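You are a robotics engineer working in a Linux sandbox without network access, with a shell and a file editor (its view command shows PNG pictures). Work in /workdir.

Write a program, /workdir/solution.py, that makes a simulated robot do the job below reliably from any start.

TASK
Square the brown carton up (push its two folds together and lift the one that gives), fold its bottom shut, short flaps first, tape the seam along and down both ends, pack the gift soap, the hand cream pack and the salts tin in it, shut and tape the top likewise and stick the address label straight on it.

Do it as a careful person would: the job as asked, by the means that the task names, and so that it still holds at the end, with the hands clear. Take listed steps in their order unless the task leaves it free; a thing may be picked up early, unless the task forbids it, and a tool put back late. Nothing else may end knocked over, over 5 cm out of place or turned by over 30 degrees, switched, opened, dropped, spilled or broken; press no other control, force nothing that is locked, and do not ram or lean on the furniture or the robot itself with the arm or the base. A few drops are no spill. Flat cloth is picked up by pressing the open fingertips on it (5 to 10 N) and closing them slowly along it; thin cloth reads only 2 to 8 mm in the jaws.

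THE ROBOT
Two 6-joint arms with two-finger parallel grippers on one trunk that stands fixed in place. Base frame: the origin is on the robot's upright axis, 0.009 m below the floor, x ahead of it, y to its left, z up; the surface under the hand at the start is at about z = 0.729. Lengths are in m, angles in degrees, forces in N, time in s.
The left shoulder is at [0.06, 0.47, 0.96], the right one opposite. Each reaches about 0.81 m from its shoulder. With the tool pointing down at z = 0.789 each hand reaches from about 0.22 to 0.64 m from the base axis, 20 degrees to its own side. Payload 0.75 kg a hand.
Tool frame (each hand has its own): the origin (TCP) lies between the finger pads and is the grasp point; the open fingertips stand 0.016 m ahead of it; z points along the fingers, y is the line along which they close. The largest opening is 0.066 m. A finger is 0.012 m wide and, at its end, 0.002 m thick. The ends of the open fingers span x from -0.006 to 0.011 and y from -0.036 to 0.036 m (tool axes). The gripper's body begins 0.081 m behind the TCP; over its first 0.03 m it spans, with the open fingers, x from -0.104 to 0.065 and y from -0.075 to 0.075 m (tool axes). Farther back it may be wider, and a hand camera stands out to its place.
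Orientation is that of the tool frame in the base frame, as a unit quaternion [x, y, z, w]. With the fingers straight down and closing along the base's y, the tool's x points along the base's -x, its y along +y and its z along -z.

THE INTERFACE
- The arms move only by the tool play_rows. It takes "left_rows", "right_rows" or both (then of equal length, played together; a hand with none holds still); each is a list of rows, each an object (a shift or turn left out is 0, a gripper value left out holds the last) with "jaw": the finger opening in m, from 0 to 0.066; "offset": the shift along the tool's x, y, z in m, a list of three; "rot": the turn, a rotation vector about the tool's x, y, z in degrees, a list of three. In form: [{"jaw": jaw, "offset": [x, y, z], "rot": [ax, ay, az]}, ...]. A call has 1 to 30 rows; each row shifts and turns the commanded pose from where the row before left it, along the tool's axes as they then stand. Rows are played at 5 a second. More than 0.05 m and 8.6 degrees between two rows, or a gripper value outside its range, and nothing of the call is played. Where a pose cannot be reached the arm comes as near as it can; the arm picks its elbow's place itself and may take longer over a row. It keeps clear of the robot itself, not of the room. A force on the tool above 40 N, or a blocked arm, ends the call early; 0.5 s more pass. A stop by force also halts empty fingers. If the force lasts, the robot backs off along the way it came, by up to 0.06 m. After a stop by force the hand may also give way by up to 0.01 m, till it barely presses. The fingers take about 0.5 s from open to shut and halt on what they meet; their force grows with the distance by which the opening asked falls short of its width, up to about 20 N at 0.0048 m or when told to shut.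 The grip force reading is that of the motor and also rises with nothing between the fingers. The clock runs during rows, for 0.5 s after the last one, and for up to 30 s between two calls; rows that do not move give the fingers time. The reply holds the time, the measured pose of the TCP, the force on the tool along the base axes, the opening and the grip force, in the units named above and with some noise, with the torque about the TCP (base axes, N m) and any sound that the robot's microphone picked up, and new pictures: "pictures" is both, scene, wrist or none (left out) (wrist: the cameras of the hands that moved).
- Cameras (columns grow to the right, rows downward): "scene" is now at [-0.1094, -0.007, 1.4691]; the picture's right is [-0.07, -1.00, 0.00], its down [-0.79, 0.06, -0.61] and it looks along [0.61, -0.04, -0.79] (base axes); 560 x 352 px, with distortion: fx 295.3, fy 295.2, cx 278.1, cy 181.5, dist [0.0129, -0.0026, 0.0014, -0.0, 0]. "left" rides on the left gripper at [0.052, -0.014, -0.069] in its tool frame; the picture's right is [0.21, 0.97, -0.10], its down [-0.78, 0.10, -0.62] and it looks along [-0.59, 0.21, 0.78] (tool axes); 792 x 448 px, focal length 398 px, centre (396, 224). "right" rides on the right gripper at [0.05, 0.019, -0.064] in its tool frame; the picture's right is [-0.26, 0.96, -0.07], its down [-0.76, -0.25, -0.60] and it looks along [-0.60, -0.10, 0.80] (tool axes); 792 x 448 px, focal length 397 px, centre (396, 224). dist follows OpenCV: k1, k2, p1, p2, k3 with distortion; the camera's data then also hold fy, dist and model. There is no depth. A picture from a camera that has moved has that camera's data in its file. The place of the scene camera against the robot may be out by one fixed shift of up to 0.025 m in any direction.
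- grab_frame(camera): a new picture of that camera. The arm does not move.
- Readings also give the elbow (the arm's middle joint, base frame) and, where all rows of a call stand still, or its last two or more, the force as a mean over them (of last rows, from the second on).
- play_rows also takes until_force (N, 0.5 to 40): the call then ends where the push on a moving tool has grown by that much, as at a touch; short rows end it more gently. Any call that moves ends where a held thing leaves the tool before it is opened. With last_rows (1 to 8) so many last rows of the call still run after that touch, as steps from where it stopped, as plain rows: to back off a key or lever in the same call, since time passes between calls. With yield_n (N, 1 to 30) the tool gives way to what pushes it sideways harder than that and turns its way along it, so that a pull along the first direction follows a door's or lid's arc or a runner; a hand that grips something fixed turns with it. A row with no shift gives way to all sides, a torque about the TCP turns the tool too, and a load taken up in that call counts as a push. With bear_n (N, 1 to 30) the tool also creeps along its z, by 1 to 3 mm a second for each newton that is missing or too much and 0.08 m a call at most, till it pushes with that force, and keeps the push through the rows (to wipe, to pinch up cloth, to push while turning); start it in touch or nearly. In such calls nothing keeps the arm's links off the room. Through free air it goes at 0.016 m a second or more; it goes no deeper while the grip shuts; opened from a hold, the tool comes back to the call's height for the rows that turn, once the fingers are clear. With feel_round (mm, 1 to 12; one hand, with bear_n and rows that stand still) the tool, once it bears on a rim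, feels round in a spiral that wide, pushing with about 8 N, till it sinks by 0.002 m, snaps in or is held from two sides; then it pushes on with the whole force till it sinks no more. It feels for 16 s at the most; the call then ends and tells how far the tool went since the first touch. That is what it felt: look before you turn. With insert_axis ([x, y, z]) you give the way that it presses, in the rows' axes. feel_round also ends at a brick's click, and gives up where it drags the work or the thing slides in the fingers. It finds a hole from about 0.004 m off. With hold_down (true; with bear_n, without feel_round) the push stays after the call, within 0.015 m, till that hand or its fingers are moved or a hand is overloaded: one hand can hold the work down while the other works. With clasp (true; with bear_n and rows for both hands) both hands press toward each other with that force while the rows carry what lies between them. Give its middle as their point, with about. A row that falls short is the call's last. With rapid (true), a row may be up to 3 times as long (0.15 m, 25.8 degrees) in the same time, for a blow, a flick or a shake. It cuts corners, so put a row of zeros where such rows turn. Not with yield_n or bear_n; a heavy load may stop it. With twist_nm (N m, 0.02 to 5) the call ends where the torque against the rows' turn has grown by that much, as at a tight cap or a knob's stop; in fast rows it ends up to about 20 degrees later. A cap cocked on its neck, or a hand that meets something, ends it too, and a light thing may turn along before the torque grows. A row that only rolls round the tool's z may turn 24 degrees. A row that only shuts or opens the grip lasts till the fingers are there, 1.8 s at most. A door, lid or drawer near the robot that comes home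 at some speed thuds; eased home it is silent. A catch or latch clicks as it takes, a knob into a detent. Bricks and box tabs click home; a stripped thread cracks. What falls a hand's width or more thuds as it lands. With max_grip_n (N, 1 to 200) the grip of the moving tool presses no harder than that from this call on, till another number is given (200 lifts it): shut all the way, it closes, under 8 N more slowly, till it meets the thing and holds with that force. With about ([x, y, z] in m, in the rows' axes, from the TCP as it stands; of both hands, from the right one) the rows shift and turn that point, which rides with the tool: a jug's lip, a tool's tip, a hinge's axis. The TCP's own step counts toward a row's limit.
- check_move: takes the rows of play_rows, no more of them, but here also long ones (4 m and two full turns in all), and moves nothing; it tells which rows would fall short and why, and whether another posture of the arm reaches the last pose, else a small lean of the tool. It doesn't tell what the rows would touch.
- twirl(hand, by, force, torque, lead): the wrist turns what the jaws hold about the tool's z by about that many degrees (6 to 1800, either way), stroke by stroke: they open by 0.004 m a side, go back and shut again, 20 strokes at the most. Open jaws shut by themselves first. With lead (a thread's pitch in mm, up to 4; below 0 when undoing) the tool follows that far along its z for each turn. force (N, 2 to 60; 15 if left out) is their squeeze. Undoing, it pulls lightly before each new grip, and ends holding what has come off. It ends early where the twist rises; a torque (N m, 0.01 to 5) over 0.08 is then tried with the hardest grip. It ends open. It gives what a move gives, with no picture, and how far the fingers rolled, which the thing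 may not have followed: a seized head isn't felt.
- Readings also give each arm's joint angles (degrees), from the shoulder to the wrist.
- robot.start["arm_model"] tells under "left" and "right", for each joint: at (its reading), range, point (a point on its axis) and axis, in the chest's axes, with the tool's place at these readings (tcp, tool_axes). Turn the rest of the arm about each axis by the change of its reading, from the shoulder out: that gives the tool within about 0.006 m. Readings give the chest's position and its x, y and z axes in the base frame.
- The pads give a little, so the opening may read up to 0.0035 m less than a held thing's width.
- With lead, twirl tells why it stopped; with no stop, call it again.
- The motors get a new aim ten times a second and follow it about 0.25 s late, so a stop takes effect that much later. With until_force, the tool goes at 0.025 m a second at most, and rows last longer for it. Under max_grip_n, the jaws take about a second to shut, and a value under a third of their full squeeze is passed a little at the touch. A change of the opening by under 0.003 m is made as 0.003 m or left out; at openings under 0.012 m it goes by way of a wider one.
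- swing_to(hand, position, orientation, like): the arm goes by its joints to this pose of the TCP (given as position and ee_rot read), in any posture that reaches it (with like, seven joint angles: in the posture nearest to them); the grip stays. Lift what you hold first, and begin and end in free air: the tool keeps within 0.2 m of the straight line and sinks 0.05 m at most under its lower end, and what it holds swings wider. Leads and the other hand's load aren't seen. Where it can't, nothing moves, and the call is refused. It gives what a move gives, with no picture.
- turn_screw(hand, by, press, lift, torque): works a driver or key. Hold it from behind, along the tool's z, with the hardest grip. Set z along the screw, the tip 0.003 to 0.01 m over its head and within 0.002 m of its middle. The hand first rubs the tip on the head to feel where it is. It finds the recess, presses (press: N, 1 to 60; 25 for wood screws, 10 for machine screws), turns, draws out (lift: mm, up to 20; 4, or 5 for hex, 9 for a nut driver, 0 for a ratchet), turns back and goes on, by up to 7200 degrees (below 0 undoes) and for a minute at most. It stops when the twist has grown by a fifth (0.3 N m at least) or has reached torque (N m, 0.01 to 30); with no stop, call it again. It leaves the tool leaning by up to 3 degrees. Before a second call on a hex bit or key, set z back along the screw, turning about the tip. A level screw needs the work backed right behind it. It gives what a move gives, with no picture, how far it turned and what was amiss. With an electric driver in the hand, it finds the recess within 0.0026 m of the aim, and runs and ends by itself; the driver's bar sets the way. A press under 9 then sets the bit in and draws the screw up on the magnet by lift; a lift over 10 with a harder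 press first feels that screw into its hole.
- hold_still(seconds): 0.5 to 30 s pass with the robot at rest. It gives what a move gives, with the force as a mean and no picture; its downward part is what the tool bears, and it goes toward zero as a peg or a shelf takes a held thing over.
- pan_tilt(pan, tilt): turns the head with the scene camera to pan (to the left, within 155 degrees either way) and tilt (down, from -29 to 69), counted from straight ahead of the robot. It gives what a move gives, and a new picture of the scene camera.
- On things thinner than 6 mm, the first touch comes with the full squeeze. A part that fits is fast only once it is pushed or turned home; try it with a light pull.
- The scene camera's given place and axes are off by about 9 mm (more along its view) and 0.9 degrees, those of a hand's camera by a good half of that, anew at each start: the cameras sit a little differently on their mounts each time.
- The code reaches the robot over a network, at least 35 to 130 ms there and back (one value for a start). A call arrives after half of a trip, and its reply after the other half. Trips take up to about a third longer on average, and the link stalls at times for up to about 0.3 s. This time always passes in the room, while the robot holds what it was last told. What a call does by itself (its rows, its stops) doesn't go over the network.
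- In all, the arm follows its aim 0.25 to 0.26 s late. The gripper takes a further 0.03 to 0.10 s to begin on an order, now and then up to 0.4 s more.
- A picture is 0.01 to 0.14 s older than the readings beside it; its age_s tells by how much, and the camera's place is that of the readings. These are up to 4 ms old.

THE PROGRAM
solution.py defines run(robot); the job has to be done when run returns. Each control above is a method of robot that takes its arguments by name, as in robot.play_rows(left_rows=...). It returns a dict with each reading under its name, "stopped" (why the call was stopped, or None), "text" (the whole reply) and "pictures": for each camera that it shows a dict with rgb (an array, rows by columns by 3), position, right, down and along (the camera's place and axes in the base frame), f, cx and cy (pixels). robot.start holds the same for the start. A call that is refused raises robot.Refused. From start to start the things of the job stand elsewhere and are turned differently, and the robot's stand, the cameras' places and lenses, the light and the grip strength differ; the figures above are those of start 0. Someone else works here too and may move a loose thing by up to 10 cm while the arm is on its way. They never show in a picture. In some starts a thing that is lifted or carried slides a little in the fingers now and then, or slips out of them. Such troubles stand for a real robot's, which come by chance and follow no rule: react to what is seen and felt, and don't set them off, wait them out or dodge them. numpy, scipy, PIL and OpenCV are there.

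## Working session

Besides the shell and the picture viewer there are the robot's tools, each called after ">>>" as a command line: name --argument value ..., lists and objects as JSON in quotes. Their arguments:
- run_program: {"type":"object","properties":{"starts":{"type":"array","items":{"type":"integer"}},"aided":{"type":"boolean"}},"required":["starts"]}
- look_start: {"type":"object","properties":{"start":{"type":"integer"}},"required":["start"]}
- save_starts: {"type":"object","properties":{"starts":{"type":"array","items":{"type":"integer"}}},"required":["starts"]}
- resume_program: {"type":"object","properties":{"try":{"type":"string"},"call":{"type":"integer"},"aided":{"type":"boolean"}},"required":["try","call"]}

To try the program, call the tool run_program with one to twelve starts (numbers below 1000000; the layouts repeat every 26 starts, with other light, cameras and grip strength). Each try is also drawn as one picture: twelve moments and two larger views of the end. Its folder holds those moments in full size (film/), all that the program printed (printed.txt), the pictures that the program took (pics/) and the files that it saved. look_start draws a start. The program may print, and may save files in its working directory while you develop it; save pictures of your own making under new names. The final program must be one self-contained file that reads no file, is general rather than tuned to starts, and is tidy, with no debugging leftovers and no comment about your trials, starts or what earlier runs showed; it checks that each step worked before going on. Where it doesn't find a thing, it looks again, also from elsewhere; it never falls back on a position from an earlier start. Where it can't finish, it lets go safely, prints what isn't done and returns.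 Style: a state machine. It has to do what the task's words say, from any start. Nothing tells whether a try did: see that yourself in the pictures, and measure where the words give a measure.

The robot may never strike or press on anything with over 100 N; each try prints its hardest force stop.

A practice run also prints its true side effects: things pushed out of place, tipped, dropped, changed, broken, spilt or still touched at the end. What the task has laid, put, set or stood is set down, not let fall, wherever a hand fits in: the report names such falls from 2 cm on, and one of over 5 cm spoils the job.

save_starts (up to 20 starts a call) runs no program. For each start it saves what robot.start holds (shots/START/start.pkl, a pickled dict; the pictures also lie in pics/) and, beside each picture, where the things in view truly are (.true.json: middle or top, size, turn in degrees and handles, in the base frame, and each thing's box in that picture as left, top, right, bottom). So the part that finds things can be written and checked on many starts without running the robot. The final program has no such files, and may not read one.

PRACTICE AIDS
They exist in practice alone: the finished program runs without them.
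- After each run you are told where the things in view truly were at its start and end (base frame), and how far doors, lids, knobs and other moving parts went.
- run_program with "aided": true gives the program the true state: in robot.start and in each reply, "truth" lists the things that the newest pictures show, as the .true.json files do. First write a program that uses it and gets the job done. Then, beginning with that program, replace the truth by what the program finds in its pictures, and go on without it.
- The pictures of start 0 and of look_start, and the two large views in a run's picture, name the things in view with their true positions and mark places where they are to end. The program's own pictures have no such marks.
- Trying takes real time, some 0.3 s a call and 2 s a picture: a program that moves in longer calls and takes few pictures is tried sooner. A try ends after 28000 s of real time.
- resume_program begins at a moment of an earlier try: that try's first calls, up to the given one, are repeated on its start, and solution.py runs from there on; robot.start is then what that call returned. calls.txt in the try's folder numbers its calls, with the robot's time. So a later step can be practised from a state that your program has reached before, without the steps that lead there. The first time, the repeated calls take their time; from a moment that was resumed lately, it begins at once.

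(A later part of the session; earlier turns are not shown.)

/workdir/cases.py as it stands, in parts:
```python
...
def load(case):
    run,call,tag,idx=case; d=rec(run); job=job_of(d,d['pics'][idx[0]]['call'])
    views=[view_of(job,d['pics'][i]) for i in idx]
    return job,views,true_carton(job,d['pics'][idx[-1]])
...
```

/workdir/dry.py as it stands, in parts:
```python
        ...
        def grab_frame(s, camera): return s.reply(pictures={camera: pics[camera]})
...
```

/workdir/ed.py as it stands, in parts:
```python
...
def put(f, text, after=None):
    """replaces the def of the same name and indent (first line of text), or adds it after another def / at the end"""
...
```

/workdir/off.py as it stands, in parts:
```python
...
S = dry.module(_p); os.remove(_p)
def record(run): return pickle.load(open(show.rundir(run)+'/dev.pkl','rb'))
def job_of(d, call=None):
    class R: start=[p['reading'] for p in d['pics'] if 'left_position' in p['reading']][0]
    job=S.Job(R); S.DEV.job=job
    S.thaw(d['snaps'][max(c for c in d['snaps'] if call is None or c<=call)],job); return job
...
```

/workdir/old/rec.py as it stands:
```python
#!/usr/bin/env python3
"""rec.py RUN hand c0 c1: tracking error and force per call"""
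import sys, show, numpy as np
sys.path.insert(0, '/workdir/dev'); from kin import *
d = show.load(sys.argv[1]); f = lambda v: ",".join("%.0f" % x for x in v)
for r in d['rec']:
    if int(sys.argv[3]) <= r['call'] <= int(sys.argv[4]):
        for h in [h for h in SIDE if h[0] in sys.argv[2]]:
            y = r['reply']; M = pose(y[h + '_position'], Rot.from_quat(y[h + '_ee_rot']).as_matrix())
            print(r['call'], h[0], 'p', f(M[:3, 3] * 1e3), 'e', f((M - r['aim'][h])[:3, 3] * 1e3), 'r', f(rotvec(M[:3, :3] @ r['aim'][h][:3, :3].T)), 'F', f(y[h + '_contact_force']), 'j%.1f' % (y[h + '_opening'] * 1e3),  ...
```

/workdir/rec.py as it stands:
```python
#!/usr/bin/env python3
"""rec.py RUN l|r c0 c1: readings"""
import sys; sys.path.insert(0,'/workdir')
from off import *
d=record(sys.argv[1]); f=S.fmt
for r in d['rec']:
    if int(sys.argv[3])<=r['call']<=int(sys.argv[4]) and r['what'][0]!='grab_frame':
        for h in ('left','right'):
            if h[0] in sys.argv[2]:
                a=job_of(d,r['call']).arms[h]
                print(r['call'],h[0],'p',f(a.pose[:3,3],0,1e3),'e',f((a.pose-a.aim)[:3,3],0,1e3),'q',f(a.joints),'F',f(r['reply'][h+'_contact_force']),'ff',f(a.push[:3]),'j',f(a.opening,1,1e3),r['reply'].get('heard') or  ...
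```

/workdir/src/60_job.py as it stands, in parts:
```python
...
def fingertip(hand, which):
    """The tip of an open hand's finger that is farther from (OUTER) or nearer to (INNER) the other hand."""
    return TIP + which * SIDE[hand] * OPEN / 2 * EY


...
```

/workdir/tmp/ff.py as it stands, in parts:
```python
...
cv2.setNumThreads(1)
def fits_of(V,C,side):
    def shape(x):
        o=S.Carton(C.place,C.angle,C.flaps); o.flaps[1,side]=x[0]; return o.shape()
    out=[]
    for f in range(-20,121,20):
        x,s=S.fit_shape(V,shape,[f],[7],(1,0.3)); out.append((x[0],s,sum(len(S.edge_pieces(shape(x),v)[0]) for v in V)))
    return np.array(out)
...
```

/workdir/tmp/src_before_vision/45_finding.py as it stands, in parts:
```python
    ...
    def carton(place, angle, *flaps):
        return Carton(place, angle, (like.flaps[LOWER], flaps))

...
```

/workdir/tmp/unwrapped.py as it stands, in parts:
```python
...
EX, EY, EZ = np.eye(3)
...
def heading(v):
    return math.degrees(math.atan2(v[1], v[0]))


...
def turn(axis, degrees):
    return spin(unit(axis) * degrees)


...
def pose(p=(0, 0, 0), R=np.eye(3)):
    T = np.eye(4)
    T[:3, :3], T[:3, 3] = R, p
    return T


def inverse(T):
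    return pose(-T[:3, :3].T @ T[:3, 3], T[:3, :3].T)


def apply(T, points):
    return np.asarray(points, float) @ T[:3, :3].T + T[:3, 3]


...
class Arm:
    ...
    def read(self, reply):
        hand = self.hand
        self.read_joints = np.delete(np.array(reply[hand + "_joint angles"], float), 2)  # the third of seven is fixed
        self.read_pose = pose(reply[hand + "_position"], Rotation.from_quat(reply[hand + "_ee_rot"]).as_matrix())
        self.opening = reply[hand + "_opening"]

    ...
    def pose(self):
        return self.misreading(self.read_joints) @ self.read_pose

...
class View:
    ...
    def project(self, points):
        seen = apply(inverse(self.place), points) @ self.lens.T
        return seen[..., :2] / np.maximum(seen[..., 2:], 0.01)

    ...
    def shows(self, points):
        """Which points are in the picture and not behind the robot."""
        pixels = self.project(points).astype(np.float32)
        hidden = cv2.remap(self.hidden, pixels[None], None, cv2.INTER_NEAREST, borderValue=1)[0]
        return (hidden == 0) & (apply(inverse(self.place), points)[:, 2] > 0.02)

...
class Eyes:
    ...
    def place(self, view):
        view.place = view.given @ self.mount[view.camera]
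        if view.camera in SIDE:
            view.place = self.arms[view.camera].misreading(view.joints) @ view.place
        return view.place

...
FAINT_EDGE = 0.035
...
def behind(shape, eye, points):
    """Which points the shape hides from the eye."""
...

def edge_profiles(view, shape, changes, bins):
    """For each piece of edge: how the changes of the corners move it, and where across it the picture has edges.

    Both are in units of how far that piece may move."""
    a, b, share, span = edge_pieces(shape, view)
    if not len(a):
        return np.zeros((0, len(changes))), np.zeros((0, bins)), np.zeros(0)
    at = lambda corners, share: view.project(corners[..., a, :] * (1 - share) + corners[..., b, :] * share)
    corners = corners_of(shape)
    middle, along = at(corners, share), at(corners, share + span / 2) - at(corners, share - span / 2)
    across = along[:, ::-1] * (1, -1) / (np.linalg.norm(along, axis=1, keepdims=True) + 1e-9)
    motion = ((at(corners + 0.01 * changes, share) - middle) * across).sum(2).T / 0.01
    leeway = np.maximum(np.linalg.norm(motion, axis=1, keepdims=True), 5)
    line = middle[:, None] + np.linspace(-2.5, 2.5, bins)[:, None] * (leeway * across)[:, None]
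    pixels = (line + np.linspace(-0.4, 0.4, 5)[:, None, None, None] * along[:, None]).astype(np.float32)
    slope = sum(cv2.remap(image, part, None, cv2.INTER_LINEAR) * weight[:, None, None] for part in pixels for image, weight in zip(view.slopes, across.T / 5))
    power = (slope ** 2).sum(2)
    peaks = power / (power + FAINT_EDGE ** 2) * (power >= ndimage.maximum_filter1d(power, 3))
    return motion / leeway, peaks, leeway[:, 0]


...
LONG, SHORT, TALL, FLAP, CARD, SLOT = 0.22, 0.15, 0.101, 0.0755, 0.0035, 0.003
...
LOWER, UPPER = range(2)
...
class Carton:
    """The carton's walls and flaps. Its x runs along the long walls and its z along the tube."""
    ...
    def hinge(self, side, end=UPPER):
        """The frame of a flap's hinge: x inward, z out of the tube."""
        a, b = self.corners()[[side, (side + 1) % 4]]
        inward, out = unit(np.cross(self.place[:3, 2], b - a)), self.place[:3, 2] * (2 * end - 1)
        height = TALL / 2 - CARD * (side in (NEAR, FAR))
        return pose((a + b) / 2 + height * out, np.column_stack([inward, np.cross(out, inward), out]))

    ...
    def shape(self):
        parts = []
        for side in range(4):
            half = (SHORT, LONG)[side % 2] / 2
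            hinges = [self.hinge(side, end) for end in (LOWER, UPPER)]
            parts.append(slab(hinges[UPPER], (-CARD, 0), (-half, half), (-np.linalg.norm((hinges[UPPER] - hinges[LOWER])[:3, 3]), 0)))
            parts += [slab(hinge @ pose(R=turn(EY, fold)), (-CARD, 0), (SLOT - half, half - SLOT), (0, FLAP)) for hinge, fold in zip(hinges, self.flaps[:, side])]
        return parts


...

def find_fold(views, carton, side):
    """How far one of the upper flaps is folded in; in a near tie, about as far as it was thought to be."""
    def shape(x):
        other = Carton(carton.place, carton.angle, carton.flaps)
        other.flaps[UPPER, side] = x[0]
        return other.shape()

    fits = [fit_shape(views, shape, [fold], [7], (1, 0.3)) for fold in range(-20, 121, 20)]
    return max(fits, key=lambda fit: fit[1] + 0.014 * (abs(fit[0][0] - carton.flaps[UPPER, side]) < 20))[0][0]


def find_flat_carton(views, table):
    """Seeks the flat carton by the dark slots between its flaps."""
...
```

```bash
cd /workdir && ./py - <<'E'
from ed import *
put(35,'''
def line_support(view, cover, starts, ends):
    """Cuts each line into six pieces. Gives how many the picture bears out, and how many the cover leaves in sight."""
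    points = np.linspace(starts, ends, 48, axis=1)
    pixels, each = view.project(points), points.reshape(-1, 3)
    seen = (view.shows(each) & ~behind(cover, view.place[:3, 3], each)).reshape(-1, 6, 8).all(2)
    along = pixels[:, -1:] - pixels[:, :1]
    across = along[..., ::-1] * (1, -1) / (np.linalg.norm(along, axis=2, keepdims=True) + 1e-9)
    slopes = [sum(cv2.remap(image, np.float32(pixels + aside * across), None, cv2.INTER_LINEAR) * across[..., [k]]
                  for k, image in enumerate(view.slopes)) for aside in range(-2, 3)]
    power = (np.reshape(slopes, (5, -1, 6, 8, 3)).mean(3) ** 2).sum(3).max(0)
    return np.sum([seen * power / (power + FAINT_EDGE ** 2), seen], 2)
''',after='edge_profiles')
put(45,'''
def find_fold(views, carton, side):
    """How far an upper flap is folded in, by its outline; in a near tie, about as far as it was thought to be."""
    folds, half = np.arange(-24, 125, 1.5), (SHORT, LONG)[side % 2] / 2 - SLOT
    flaps = [carton.hinge(side) @ pose(R=turn(EY, fold)) for fold in folds]
    rest = [part for k, part in enumerate(carton.shape()) if k != 3 * side + 2]
    at = lambda y, z: np.array([apply(flap, (-CARD / 2, y, z)) for flap in flaps])
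    outline = [(2, at(0.007 - half, FLAP), at(half - 0.007, FLAP))]
    outline += [(1, at(y, 0.025), at(y, FLAP - 0.003)) for y in (-half, half)]
    borne, seen = sum(weight * line_support(view, rest, *ends) for view in views for weight, *ends in outline)
    return folds[np.argmax(borne / (seen + 4) + 0.06 * (np.abs(folds - carton.flaps[UPPER, side]) < 20))]
''')
s=open('tmp/ff.py').read()
a=s.index('def fits_of'); b=s.index('def one')
s=s[:a]+'''def fits_of(V,C,side):
    W=S.Carton(C.place,C.angle,C.flaps); W.flaps[1,[side,(side+2)%4]]=90-W.flaps[1,[side,(side+2)%4]]
    return S.find_fold(V,C,side),S.find_fold(V,W,side)
'''+s[b:].replace('ff.pkl','fi.pkl')+'''
    for side in range(4):
        for t in (0,90):
            A=np.array([r[-1] for r in R if r[2]==side and r[3]==t]); print(side,t,len(A),'right prior',A[:,0].min(),A[:,0].max(),'wrong prior',A[:,1].min(),A[:,1].max(),(np.abs(A[:,1]-t)>25).sum())
'''
open('tmp/fi.py','w').write(s)
E
OMP_NUM_THREADS=1 OPENBLAS_NUM_THREADS=1 ./py tmp/fi.py; ./rec.py 97 l 141 162 | cut -c1-170; ./mk.py -r 97 165 -f fold_short_flaps -s fold_long_flaps,review
```

```text
0 0 71 right prior -3.0 4.5 wrong prior -3.0 4.5 0
0 90 74 right prior 81.0 99.0 wrong prior 81.0 100.5 0
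1 0 71 right prior -3.0 1.5 wrong prior -3.0 1.5 0
1 90 61 right prior 73.5 91.5 wrong prior -19.5 78.0 17
2 0 71 right prior -4.5 3.0 wrong prior -4.5 3.0 0
2 90 74 right prior 75.0 100.5 wrong prior 75.0 100.5 0
3 0 71 right prior -4.5 1.5 wrong prior -4.5 1.5 0
3 90 61 right prior 75.0 91.5 wrong prior -18.0 82.5 20
141 l p 313,127,991 e -0,-1,2 q 50,-2,110,11,45,68 F 1,-1,6 ff 0,0,0 j 65.9  
145 l p 319,119,950 e 1,-0,2 q 50,3,113,13,37,66 F 2,-1,5 ff 0,0,0 j 65.9  
146 l p 323,107,948 e 0,-0,1 q 51,5,110,12,38,67 F -8,10,-2 ff 1,-2,0 j 65.9  
147 l p 326,93,946 e -4,0,1 q 52,8,107,12,38,68 F -8,12,1 ff 2,-4,-1 j 65.5  
148 l p 333,79,939 e -2,-0,-0 q 52,11,105,11,38,69 F -8,14,1 ff 2,-4,-3 j 65.1  
149 l p 338,69,929 e -1,0,1 q 52,13,103,11,37,69 F -9,12,4 ff 1,-3,-4 j 65.5  
150 l p 343,61,916 e 1,-2,6 q 53,16,103,12,34,68 F -7,10,8 ff 1,-1,-4 j 65.9  
151 l p 347,57,897 e 2,1,5 q 53,19,102,12,32,68 F -7,11,9 ff 0,-0,-4 j 65.9  
152 l p 347,57,895 e 2,1,3 q 53,19,102,12,32,68 F -6,9,8 ff 0,-0,-4 j 65.9  
153 l p 347,56,894 e 2,0,3 q 53,19,102,12,32,68 F -7,9,6 ff 1,-2,-4 j 65.9  
154 l p 348,55,895 e 2,-1,3 q 53,19,102,12,32,68 F -5,11,5 ff 2,-4,-4 j 65.9  
155 l p 347,55,895 e 2,-1,3 q 53,19,102,12,32,68 F -4,8,6 ff 2,-4,-4 j 65.9  
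156 l p 347,54,894 e 2,-2,3 q 53,19,102,13,32,68 F -2,4,5 ff 1,-3,-4 j 65.9  
157 l p 347,54,894 e 2,-2,3 q 53,19,102,12,32,68 F 3,-1,7 ff 1,-1,-4 j 65.9  
158 l p 348,55,895 e 3,-1,3 q 53,19,102,13,32,68 F -4,7,4 ff 0,-0,-4 j 65.9  
159 l p 336,73,837 e -1,-2,2 q 52,22,110,19,21,60 F 2,-4,6 ff 0,-0,-4 j 65.9  
160 l p 336,74,836 e -1,-2,2 q 52,22,110,19,21,60 F 3,-4,6 ff 0,-0,-4 j 65.9  
161 l p 330,88,1029 e -1,1,-1 q 52,4,95,9,54,72 F 1,-1,-7 ff 0,0,0 j 65.9  
162 l p 314,257,1045 e -0,0,1 q 35,-9,103,8,80,-42 F 8,-7,3 ff 0,0,0 j 65.9  
resume runs/097_start165 165
```

>>> resume_program --try "097_start165" --call 165 --aided true

```text
start 165: the program ran to its end; ended at 334 s after 30 calls; force stops 1, the hardest at 40 N; side effects: none; picture: runs/098_start165/film.png
truly, at the start (base frame, m): brown carton middle [0.427, 0.105, 0.718], turned -81.0 degrees; gift soap middle [0.428, 0.485, 0.736], turned 48.0 degrees; brown carton inside top [0.383, 0.098, 0.795], turned -81.0 degrees; hand cream pack middle [0.486, 0.41, 0.738], turned 15.0 degrees; salts tin middle [0.465, 0.345, 0.744], turned 7.0 degrees; address label middle [0.512, -0.41, 0.799], turned -92.0 degrees; order tray middle [0.465, 0.421, 0.722], turned -159.0 degrees; brown carton back bottom flap middle [0.362, -0.056, 0.727], turned to 0.0 degrees (shut 90.0, open 0.0); brown carton back wall middle [0.45, -0.043, 0.727], turned to 178.0 degrees (shut 90.0, open 0.0); brown carton front bottom flap middle [0.339, 0.092, 0.718], turned to 0.0 degrees (shut 90.0, open 0.0); brown carton left bottom flap middle [0.337, 0.127, 0.724], turned to 0.0 degrees (shut 90.0, open 0.0); brown carton left wall middle [0.421, 0.14, 0.724], turned to 2.0 degrees (shut 90.0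, open 0.0); brown carton back top flap middle [0.537, -0.029, 0.727], turned to 0.0 degrees (shut 90.0, open 0.0); brown carton front top flap middle [0.514, 0.119, 0.718], turned to 0.0 degrees (shut 90.0, open 0.0); brown carton left top flap middle [0.505, 0.153, 0.724], turned to 0.0 degrees (shut 90.0, open 0.0); carton leaflet middle [0.758, 0.372, 0.849], turned -90.0 degrees
truly, at the end (base frame, m): brown carton middle [0.447, 0.025, 0.843], turned 118.0 degrees; gift soap middle [0.428, 0.485, 0.736], turned 48.0 degrees; brown carton inside top [0.379, -0.011, 0.887], turned 118.0 degrees; hand cream pack middle [0.486, 0.41, 0.738], turned 15.0 degrees; salts tin middle [0.465, 0.345, 0.744], turned 7.0 degrees; address label middle [0.512, -0.41, 0.799], turned -92.0 degrees; brown carton left bottom flap middle [0.413, -0.075, 0.891], turned to 87.1 degrees (shut 90.0, open 0.0); brown carton right bottom flap middle [0.344, 0.055, 0.889], turned to 90.6 degrees (shut 90.0, open 0.0); brown carton back bottom flap middle [0.309, -0.045, 0.931], turned to -1.4 degrees (shut 90.0, open 0.0); brown carton front bottom flap middle [0.447, 0.025, 0.932], turned to -0.1 degrees (shut 90.0, open 0.0); brown carton left wall middle [0.43, -0.109, 0.843], turned to 88.7 degrees (shut 90.0, open 0.0); brown carton right wall middle [0.326, 0.089, 0.843], turned to 88.7 degrees (shut 90.0, open 0.0); brown carton back wall middle [0.31, -0.044, 0.843], turned to 91.3 degrees (shut 90.0, open 0.0); brown carton left top flap middle [0.43, -0.108, 0.758], turned to 1.3 degrees (shut 90.0, open 0.0); brown carton right top flap middle [0.327, 0.089, 0.758], turned to -0.0 degrees (shut 90.0, open 0.0); brown carton back top flap middle [0.31, -0.044, 0.754], turned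 to 0.2 degrees (shut 90.0, open 0.0)
truly, parts that move: brown carton back bottom flap turns from 90 (shut) to 0 (open) degrees: 0 at the start, -6.7 to 1.3 on the way, -1.4 at the end; brown carton back wall turns from 90 (shut) to 0 (open) degrees: 178 at the start, 45.1 to 178 on the way, 91.3 at the end; brown carton front bottom flap turns from 90 (shut) to 0 (open) degrees: 0 at the start, -0.1 to 0.2 on the way, -0.1 at the end; brown carton left bottom flap turns from 90 (shut) to 0 (open) degrees: 0 at the start, 0 to 144.2 on the way, 87.1 at the end; brown carton left wall turns from 90 (shut) to 0 (open) degrees: 2 at the start, 2 to 134.9 on the way, 88.7 at the end; brown carton back top flap turns from 90 (shut) to 0 (open) degrees: 0 at the start, -0.8 to 1.2 on the way, 0.2 at the end; brown carton front top flap turns from 90 (shut) to 0 (open) degrees: 0 at the start, 0 to 1.5 on the way, 1 at the end; brown carton left top flap turns from 90 (shut) to 0 (open) degrees: 0 at the start, 0 to 2 on the way, 1.3 at the end
fold_short_flaps: stopped in row 6 (left hand): the force on the tool passed its limit at 40 N (the readings are from after the stop); the commanded pose is now the measured one
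```

```bash
cd /workdir && ./rec.py 98 l 5 30 | cut -c1-170; ./py - <<'E'
from off import *
for run,a,b in (('97',145,160),('98',9,24)):
    d=record(run)
    for r in d['rec']:
        if a<=r['call']<=b: print(r['call'],r['reply']['left_contact_force'],r['reply']['left_moment'],r['reply']['left_elbow'],end=' | ') if r['call'] in(b,b-1,b-2) else 0
    job=job_of(d,b-2); print('\n',job.carton.middle,job.table,S.heading(job.carton.place[:,0]))
E
```

```text
158 [-4.3, 6.8, 3.8] [-0.29, -0.28, 0.09] [0.1529, 0.3472, 1.2239] | 159 [2.0, -4.0, 6.1] [0.09, 0.13, -0.07] [0.1631, 0.3361, 1.2148] | 160 [2.8, -3.6, 6.0] [0.12, 0.11, -0.06] [0.163, 0.3351, 1.2151] | 
 [ 0.3941 -0.023   0.8441] 0.7170653898818226 -59.5327423754304Traceback (most recent call last):
  File "<stdin>", line 6, in <module>
  File "/workdir/off.py", line 12, in job_of
    S.thaw(d['snaps'][max(c for c in d['snaps'] if call is None or c<=call)],job); return job
                      ~~~^^^^^^^^^^^^^^^^^^^^^^^^^^^^^^^^^^^^^^^^^^^^^^^^^^
ValueError: max() iterable argument is empty
```

```bash
cd /workdir && ./rec.py 98 l 170 195 | cut -c1-170; ./py - <<'E'
from off import *
d=record('98')
for r in d['rec']:
    if 178<=r['call']<=189: print(r['call'],r['reply']['left_contact_force'],r['reply']['left_moment'],r['reply']['left_elbow'])
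job=job_of(d,180); print('\n',job.carton.middle,job.table,S.heading(job.carton.place[:,0]))
E
```

```text
170 l p 310,126,992 e -0,-1,2 q 51,-2,111,9,44,73 F 1,-0,6 ff 0,0,0 j 65.9  
174 l p 315,118,950 e -1,-0,2 q 51,2,114,10,37,72 F 1,-2,6 ff 0,0,0 j 65.9  
175 l p 320,105,950 e -1,-1,2 q 52,5,111,9,37,73 F -6,9,-2 ff 1,-2,0 j 65.9  
176 l p 328,89,948 e -0,-3,2 q 53,8,107,9,38,74 F -7,10,-2 ff 2,-4,-1 j 65.9  
177 l p 333,78,940 e -1,-1,0 q 53,10,105,8,37,75 F -6,10,-0 ff 2,-4,-3 j 65.9  
178 l p 338,69,928 e -2,0,-0 q 53,13,103,8,36,75 F -7,10,1 ff 2,-3,-4 j 65.9  
179 l p 342,61,922 e -0,-2,12 q 53,15,103,9,34,74 F -8,11,16 ff 1,-1,-4 j 65.5  
180 l p 349,51,912 e 2,-5,20 q 54,17,102,10,31,74 F -6,9,20 ff 0,-0,-4 j 64.8  
181 l p 349,51,911 e 2,-6,20 q 54,17,102,10,31,73 F -7,9,20 ff 0,-0,-4 j 64.8  
182 l p 350,49,910 e 3,-7,19 q 54,18,101,10,31,74 F -6,10,17 ff 1,-2,-4 j 64.8  
183 l p 350,48,910 e 4,-8,18 q 54,18,101,10,31,73 F -1,3,16 ff 2,-4,-4 j 65.1  
184 l p 350,48,910 e 4,-8,18 q 54,18,101,10,31,73 F -1,3,15 ff 2,-4,-4 j 65.1  
185 l p 350,48,910 e 4,-8,18 q 54,18,101,10,31,73 F 0,-0,16 ff 2,-3,-4 j 65.1  
186 l p 350,49,910 e 4,-8,18 q 54,18,101,10,31,73 F -3,3,15 ff 1,-1,-4 j 64.8  
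187 l p 350,49,909 e 4,-8,17 q 54,18,101,9,31,74 F -2,2,17 ff 0,-0,-4 j 64.4  
188 l p 353,45,908 e 16,-30,74 q 54,18,104,11,25,73 F -2,2,-1 ff 0,-0,-4 j 65.1  
189 l p 353,46,908 e -1,1,-1 q 54,18,104,11,25,73 F -3,5,-2 ff 0,0,0 j 62.2  
190 l p 353,46,908 e -1,1,-1 q 54,18,104,11,25,73 F -3,5,-1 ff 0,0,0 j 62.2  
191 l p 353,46,908 e -1,1,-1 q 54,17,104,11,25,73 F -3,4,-2 ff 0,0,0 j 62.2  
192 l p 353,46,908 e -1,1,-1 q 54,17,104,11,25,73 F -4,4,-1 ff 0,0,0 j 62.2  
193 l p 353,45,908 e -1,0,-0 q 54,17,104,10,25,73 F 1,-1,2 ff 0,0,0 j 65.9  
194 l p 352,47,952 e -1,2,-6 q 54,14,100,9,34,75 F 0,-2,-8 ff 0,0,0 j 65.9  
195 l p 353,47,965 e -0,2,-4 q 54,13,98,8,35,76 F 1,-1,-8 ff 0,0,0 j 65.9  
178 [-7.0, 10.1, 0.6] [0.31, 0.1, -0.13] [0.136, 0.3681, 1.238]
179 [-8.1, 11.1, 15.7] [0.75, 0.44, -0.04] [0.14, 0.3621, 1.2351]
180 [-6.2, 9.3, 20.0] [0.85, 0.47, -0.08] [0.1461, 0.3521, 1.229]
181 [-7.3, 9.3, 20.3] [0.88, 0.47, -0.09] [0.1469, 0.3521, 1.229]
182 [-6.5, 9.7, 17.2] [0.38, 0.26, 0.06] [0.148, 0.3512, 1.228]
183 [-0.7, 2.8, 16.0] [0.63, 0.5, -0.04] [0.1481, 0.35, 1.227]
184 [-0.9, 3.1, 15.3] [0.62, 0.49, -0.02] [0.1481, 0.35, 1.227]
185 [0.3, -0.2, 16.0] [0.65, 0.42, -0.06] [0.1481, 0.35, 1.227]
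186 [-3.1, 3.1, 15.1] [0.43, 0.11, -0.03] [0.1481, 0.35, 1.227]
187 [-1.5, 1.9, 16.7] [0.7, 0.26, -0.01] [0.1481, 0.35, 1.227]
188 [-2.1, 1.8, -0.9] [-0.29, -0.12, 0.11] [0.147, 0.351, 1.228]
189 [-2.7, 4.6, -2.5] [-0.29, -0.13, 0.09] [0.147, 0.351, 1.228]

 [ 0.3926 -0.0239  0.8443] 0.7170653898818226 -60.49628428489714
```

```bash
cd /workdir && cat > solution.py <<'E'
def run(robot):
    for c in ("left", "right", "scene"):
        robot.grab_frame(camera=c)
E
./py - <<'E'
from off import *
import glob
E={}
for dn in sorted(glob.glob('runs/093_start*')+glob.glob('runs/090_start*')):
    d=pickle.load(open(dn+'/dev.pkl','rb')); prev={}
    for r in d['rec']:
        if r['state'] in('fold_short_flaps','fold_long_flaps') and r['what'][0]=='play_rows':
            job=job_of(d,r['call'])
            for h,side in zip(('left','right'),(2,0) if 'short' in r['state'] else (1,3)):
                a=job.arms[h]; tip=S.apply(S.inverse(job.carton.hinge(side))@a.aim,S.fingertip(h,S.INNER))
                at=abs(tip[0]-0.054)<1e-3 and abs(tip[2]-0.002)<1e-3
                if at and not prev.get(h): E.setdefault((r['state'],h,bool(job.packed)),[]).append((a.pose-a.aim)[2,3]*1000)
                prev[h]=at
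for k,v in E.items(): print(k,len(v),np.round(np.percentile(v,(0,50,100)),1))
E
```

```text
('fold_short_flaps', 'left', False) 24 [0.2 3.6 6.2]
('fold_short_flaps', 'right', False) 24 [-1.3  3.   8.6]
('fold_long_flaps', 'left', False) 24 [4.2 5.7 8.3]
('fold_long_flaps', 'right', False) 24 [-0.2  4.   7.6]
('fold_short_flaps', 'left', True) 23 [-3.2  1.3  4.4]
('fold_short_flaps', 'right', True) 23 [-0.5  2.4  6.6]
('fold_long_flaps', 'left', True) 23 [-0.7  4.6  8.9]
('fold_long_flaps', 'right', True) 23 [0.1 5.1 8.1]
```

>>> resume_program --try "096_start165" --call 221

```text
start 165: the program ran to its end; ended at 361 s after 3 calls; force stops 2, the hardest at 48 N; side effects: parcel left bottom is still touched; picture: runs/099_start165/film.png
truly, at the start (base frame, m): brown carton middle [0.427, 0.105, 0.718], turned -81.0 degrees; gift soap middle [0.428, 0.485, 0.736], turned 48.0 degrees; brown carton inside top [0.383, 0.098, 0.795], turned -81.0 degrees; hand cream pack middle [0.486, 0.41, 0.738], turned 15.0 degrees; salts tin middle [0.465, 0.345, 0.744], turned 7.0 degrees; address label middle [0.512, -0.41, 0.799], turned -92.0 degrees; order tray middle [0.465, 0.421, 0.722], turned -159.0 degrees; brown carton back bottom flap middle [0.362, -0.056, 0.727], turned to 0.0 degrees (shut 90.0, open 0.0); brown carton back wall middle [0.45, -0.043, 0.727], turned to 178.0 degrees (shut 90.0, open 0.0); brown carton front bottom flap middle [0.339, 0.092, 0.718], turned to 0.0 degrees (shut 90.0, open 0.0); brown carton left bottom flap middle [0.337, 0.127, 0.724], turned to 0.0 degrees (shut 90.0, open 0.0); brown carton left wall middle [0.421, 0.14, 0.724], turned to 2.0 degrees (shut 90.0, open 0.0); brown carton back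 top flap middle [0.537, -0.029, 0.727], turned to 0.0 degrees (shut 90.0, open 0.0); brown carton front top flap middle [0.514, 0.119, 0.718], turned to 0.0 degrees (shut 90.0, open 0.0); brown carton left top flap middle [0.505, 0.153, 0.724], turned to 0.0 degrees (shut 90.0, open 0.0); carton leaflet middle [0.758, 0.372, 0.849], turned -90.0 degrees
truly, at the end (base frame, m): brown carton middle [0.48, -0.013, 0.861], turned 119.0 degrees; gift soap middle [0.428, 0.485, 0.736], turned 48.0 degrees; brown carton inside top [0.413, -0.036, 0.915], turned 119.0 degrees; hand cream pack middle [0.486, 0.41, 0.738], turned 15.0 degrees; salts tin middle [0.465, 0.345, 0.744], turned 7.0 degrees; address label middle [0.512, -0.41, 0.799], turned -92.0 degrees; brown carton left bottom flap middle [0.447, -0.096, 0.928], turned to 98.1 degrees (shut 90.0, open 0.0); brown carton right bottom flap middle [0.376, 0.03, 0.9], turned to 90.9 degrees (shut 90.0, open 0.0); brown carton left wall middle [0.462, -0.14, 0.896], turned to 87.4 degrees (shut 90.0, open 0.0); brown carton back bottom flap middle [0.342, -0.053, 0.968], turned to -1.4 degrees (shut 90.0, open 0.0); brown carton front bottom flap middle [0.482, 0.01, 0.947], turned to 0.0 degrees (shut 90.0, open 0.0); brown carton right wall middle [0.358, 0.051, 0.847], turned to 87.4 degrees (shut 90.0, open 0.0); brown carton back wall middle [0.341, -0.076, 0.882], turned to 92.6 degrees (shut 90.0, open 0.0); brown carton left top flap middle [0.46, -0.162, 0.814], turned to 1.3 degrees (shut 90.0, open 0.0); brown carton back top flap middle [0.337, -0.1, 0.797], turned to -3.1 degrees (shut 90.0, open 0.0); brown carton front top flap middle [0.474, -0.038, 0.776], turned to 4.4 degrees (shut 90.0, open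 0.0)
truly, parts that move: brown carton back bottom flap turns from 90 (shut) to 0 (open) degrees: 0 at the start, -3.3 to 1.3 on the way, -1.4 at the end; brown carton back wall turns from 90 (shut) to 0 (open) degrees: 178 at the start, 45 to 178 on the way, 92.6 at the end; brown carton front bottom flap turns from 90 (shut) to 0 (open) degrees: 0 at the start, 0 to 0 on the way, 0 at the end; brown carton left bottom flap turns from 90 (shut) to 0 (open) degrees: 0 at the start, 0 to 143.7 on the way, 98.1 at the end; brown carton left wall turns from 90 (shut) to 0 (open) degrees: 2 at the start, 2 to 135 on the way, 87.4 at the end; brown carton back top flap turns from 90 (shut) to 0 (open) degrees: 0 at the start, -12 to 0.5 on the way, -3.1 at the end; brown carton front top flap turns from 90 (shut) to 0 (open) degrees: 0 at the start, 0 to 14.4 on the way, 4.4 at the end; brown carton left top flap turns from 90 (shut) to 0 (open) degrees: 0 at the start, 0 to 1.8 on the way, 1.3 at the end
```

```bash
cd /workdir && cp tmp/final_v1.py solution.py && ./py - <<'E'
import cv2,numpy as np,glob
F=sorted(glob.glob('runs/099_start165/pics/*.png'))[-3:]; print(F)
ims=[cv2.imread(f) for f in F]; ims[2]=ims[2][60:240,150:468]
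cv2.imwrite('tmp/a.png',np.hstack([cv2.resize(i,(528,299),interpolation=cv2.INTER_AREA) for i in ims]))
E
```

```text
['runs/099_start165/pics/255_left.png', 'runs/099_start165/pics/256_right.png', 'runs/099_start165/pics/257_scene.png']
```

View /workdir/tmp/a.png

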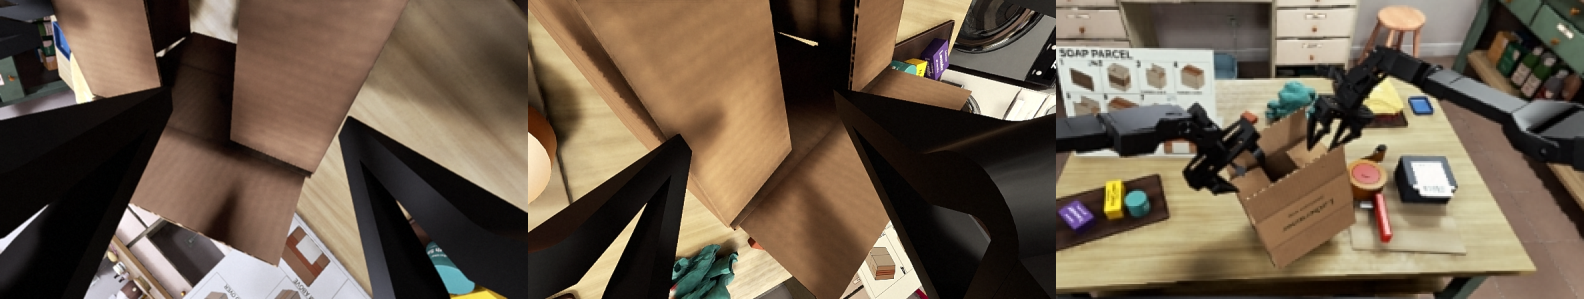

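```bash
cd /workdir && ls && wc -l src/*.py && ./df fold fold_short_flaps recover stand_back 2>&1 | head -300
```

```text
__pycache__
cases.py
clear.py
dev
df
dq.py
dry.py
ed.py
ev
fv.py
fw.py
lg
mk.py
mos.py
off.py
old
pics
py
rec.py
replay.py
runs
shots
show.py
sm.py
solution.py
sq.py
src
start0
t1.py
t2.py
t3.py
t4.py
t5.py
t6.py
t7.py
tf.py
tmp
trk.py
tw.py
tw2.py
vd.py
wrapl.py
   113 src/10_geometry.py
   283 src/20_arms.py
   220 src/30_eyes.py
   130 src/35_fitting.py
    85 src/40_things.py
   191 src/45_finding.py
   957 src/60_job.py
  1979 total
    def fold(self, hand, hinge, along):
        """Pushes a flap over while the other hand backs the carton up."""
        other, inward = OTHER[hand], hinge[:3, 0]
        for r, up, force in FOLDING_PATH:
            ahead, down = force * unit((up, r))
            self.arms.move({hand: at_flap(hand, hinge, r, up, along), other: self.arms[other].aim}, speed=0.03,
                           push={hand: ahead * inward - down * EZ, other: self.arms[other].push[2] * EZ - ahead * inward})
        DEV.st("folded"); DEV.state("")  #D
    def fold_short_flaps(self):
        """Folds both short flaps in, and on past level for a while, so that they spring back to about level."""
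        arms = self.arms
        carton = self.set_carton(SHORT_FLAP_YAW)
        near, far = carton.hinge(NEAR), carton.hinge(FAR)
        left, right = lambda *place: at_flap("left", near, *place), lambda *place: at_flap("right", far, *place)
        arms.glide({"left": left(-0.025, 0.1), "right": right(-0.025, 0.1)})
        self.confirm_carton()
        arms.move({"left": left(-0.015, 0.058), "right": [right(-0.02, 0.05), right(-0.014, -0.012), right(-0.006, -0.012)]}, speed=0.06)
        self.fold("left", near, 0.0)
        arms.move({"right": [right(-0.02, -0.005), right(-0.015, 0.058)]}, speed=0.08)
        self.fold("right", far, 0.0)
        deep = (0.05, -0.02), (0.045, -0.035), (0.04, -0.046), (0.033, -0.055)
        arms.move({"left": [left(*place) for place in deep[:2 if self.packed else 4]],
                   "right": [right(*place) for place in deep[:3 if self.packed else 4]]}, speed=0.04)
        DEV.st("over")  #D
        arms.wait(14)
        out = (0.05, -0.02), (0.04, 0.05), (0.02, 0.14)
        arms.move({"left": [left(*place) for place in out], "right": [right(*place) for place in out]}, speed=0.08, push=dict.fromkeys(SIDE, NO_PUSH))
        carton.flaps[UPPER, [FAR, NEAR]] = 85
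        self.stand_back()
        folds = self.see_carton("left", "right", flaps=(FAR, NEAR)).flaps[UPPER, [FAR, NEAR]]
        return "fold_long_flaps" if folds.min() > 68 else "fold_short_flaps"
    def recover(self):
        """Takes the hands off the work, except one that keeps the flaps down, and names the state to go on with."""
        arms, state = self.arms, self.state
        arms.wait(1.5)
        gun, good = self.has_gun(), self.has_good()
        for hand, keep in (("right", gun or state == "bring_label"), ("left", good))[:1 if self.flaps_held else 2]:
            with contextlib.suppress(Trouble):
                if not keep:
                    arms.grip(hand, min(OPEN, arms[hand].opening + 0.015), rows=2, max_grip_n=200)
                T = arms[hand].aim
                rise = max(0.05, self.table + (0.36 if keep and state == "tape" else 0.23) - T[2, 3])
                arms.move({hand: [within_reach(hand, shifted(T, up * EZ)) for up in np.linspace(0.02, rise, 5)]}, speed=0.08, push={hand: NO_PUSH})
            with contextlib.suppress(Trouble):
                arms.swing(hand, shifted(arms[hand].aim, 0.01 * EZ), arms[hand].aim_joints)
        return "return_gun" if gun else "put_good" if good else AFTER_TROUBLE.get(state, state)
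    def stand_back(self, *hands):
        """Brings the hands to where their cameras see the carton, from another side after each miss."""
        origin = (0.25, 0.45, 0.6)[self.misses[self.state] % 3]
        goals = {hand: self.watching(hand, self.carton.middle, origin) for hand in hands or SIDE}
        self.arms.glide(goals, pace=6.0, jaws=dict.fromkeys(goals, OPEN))
```

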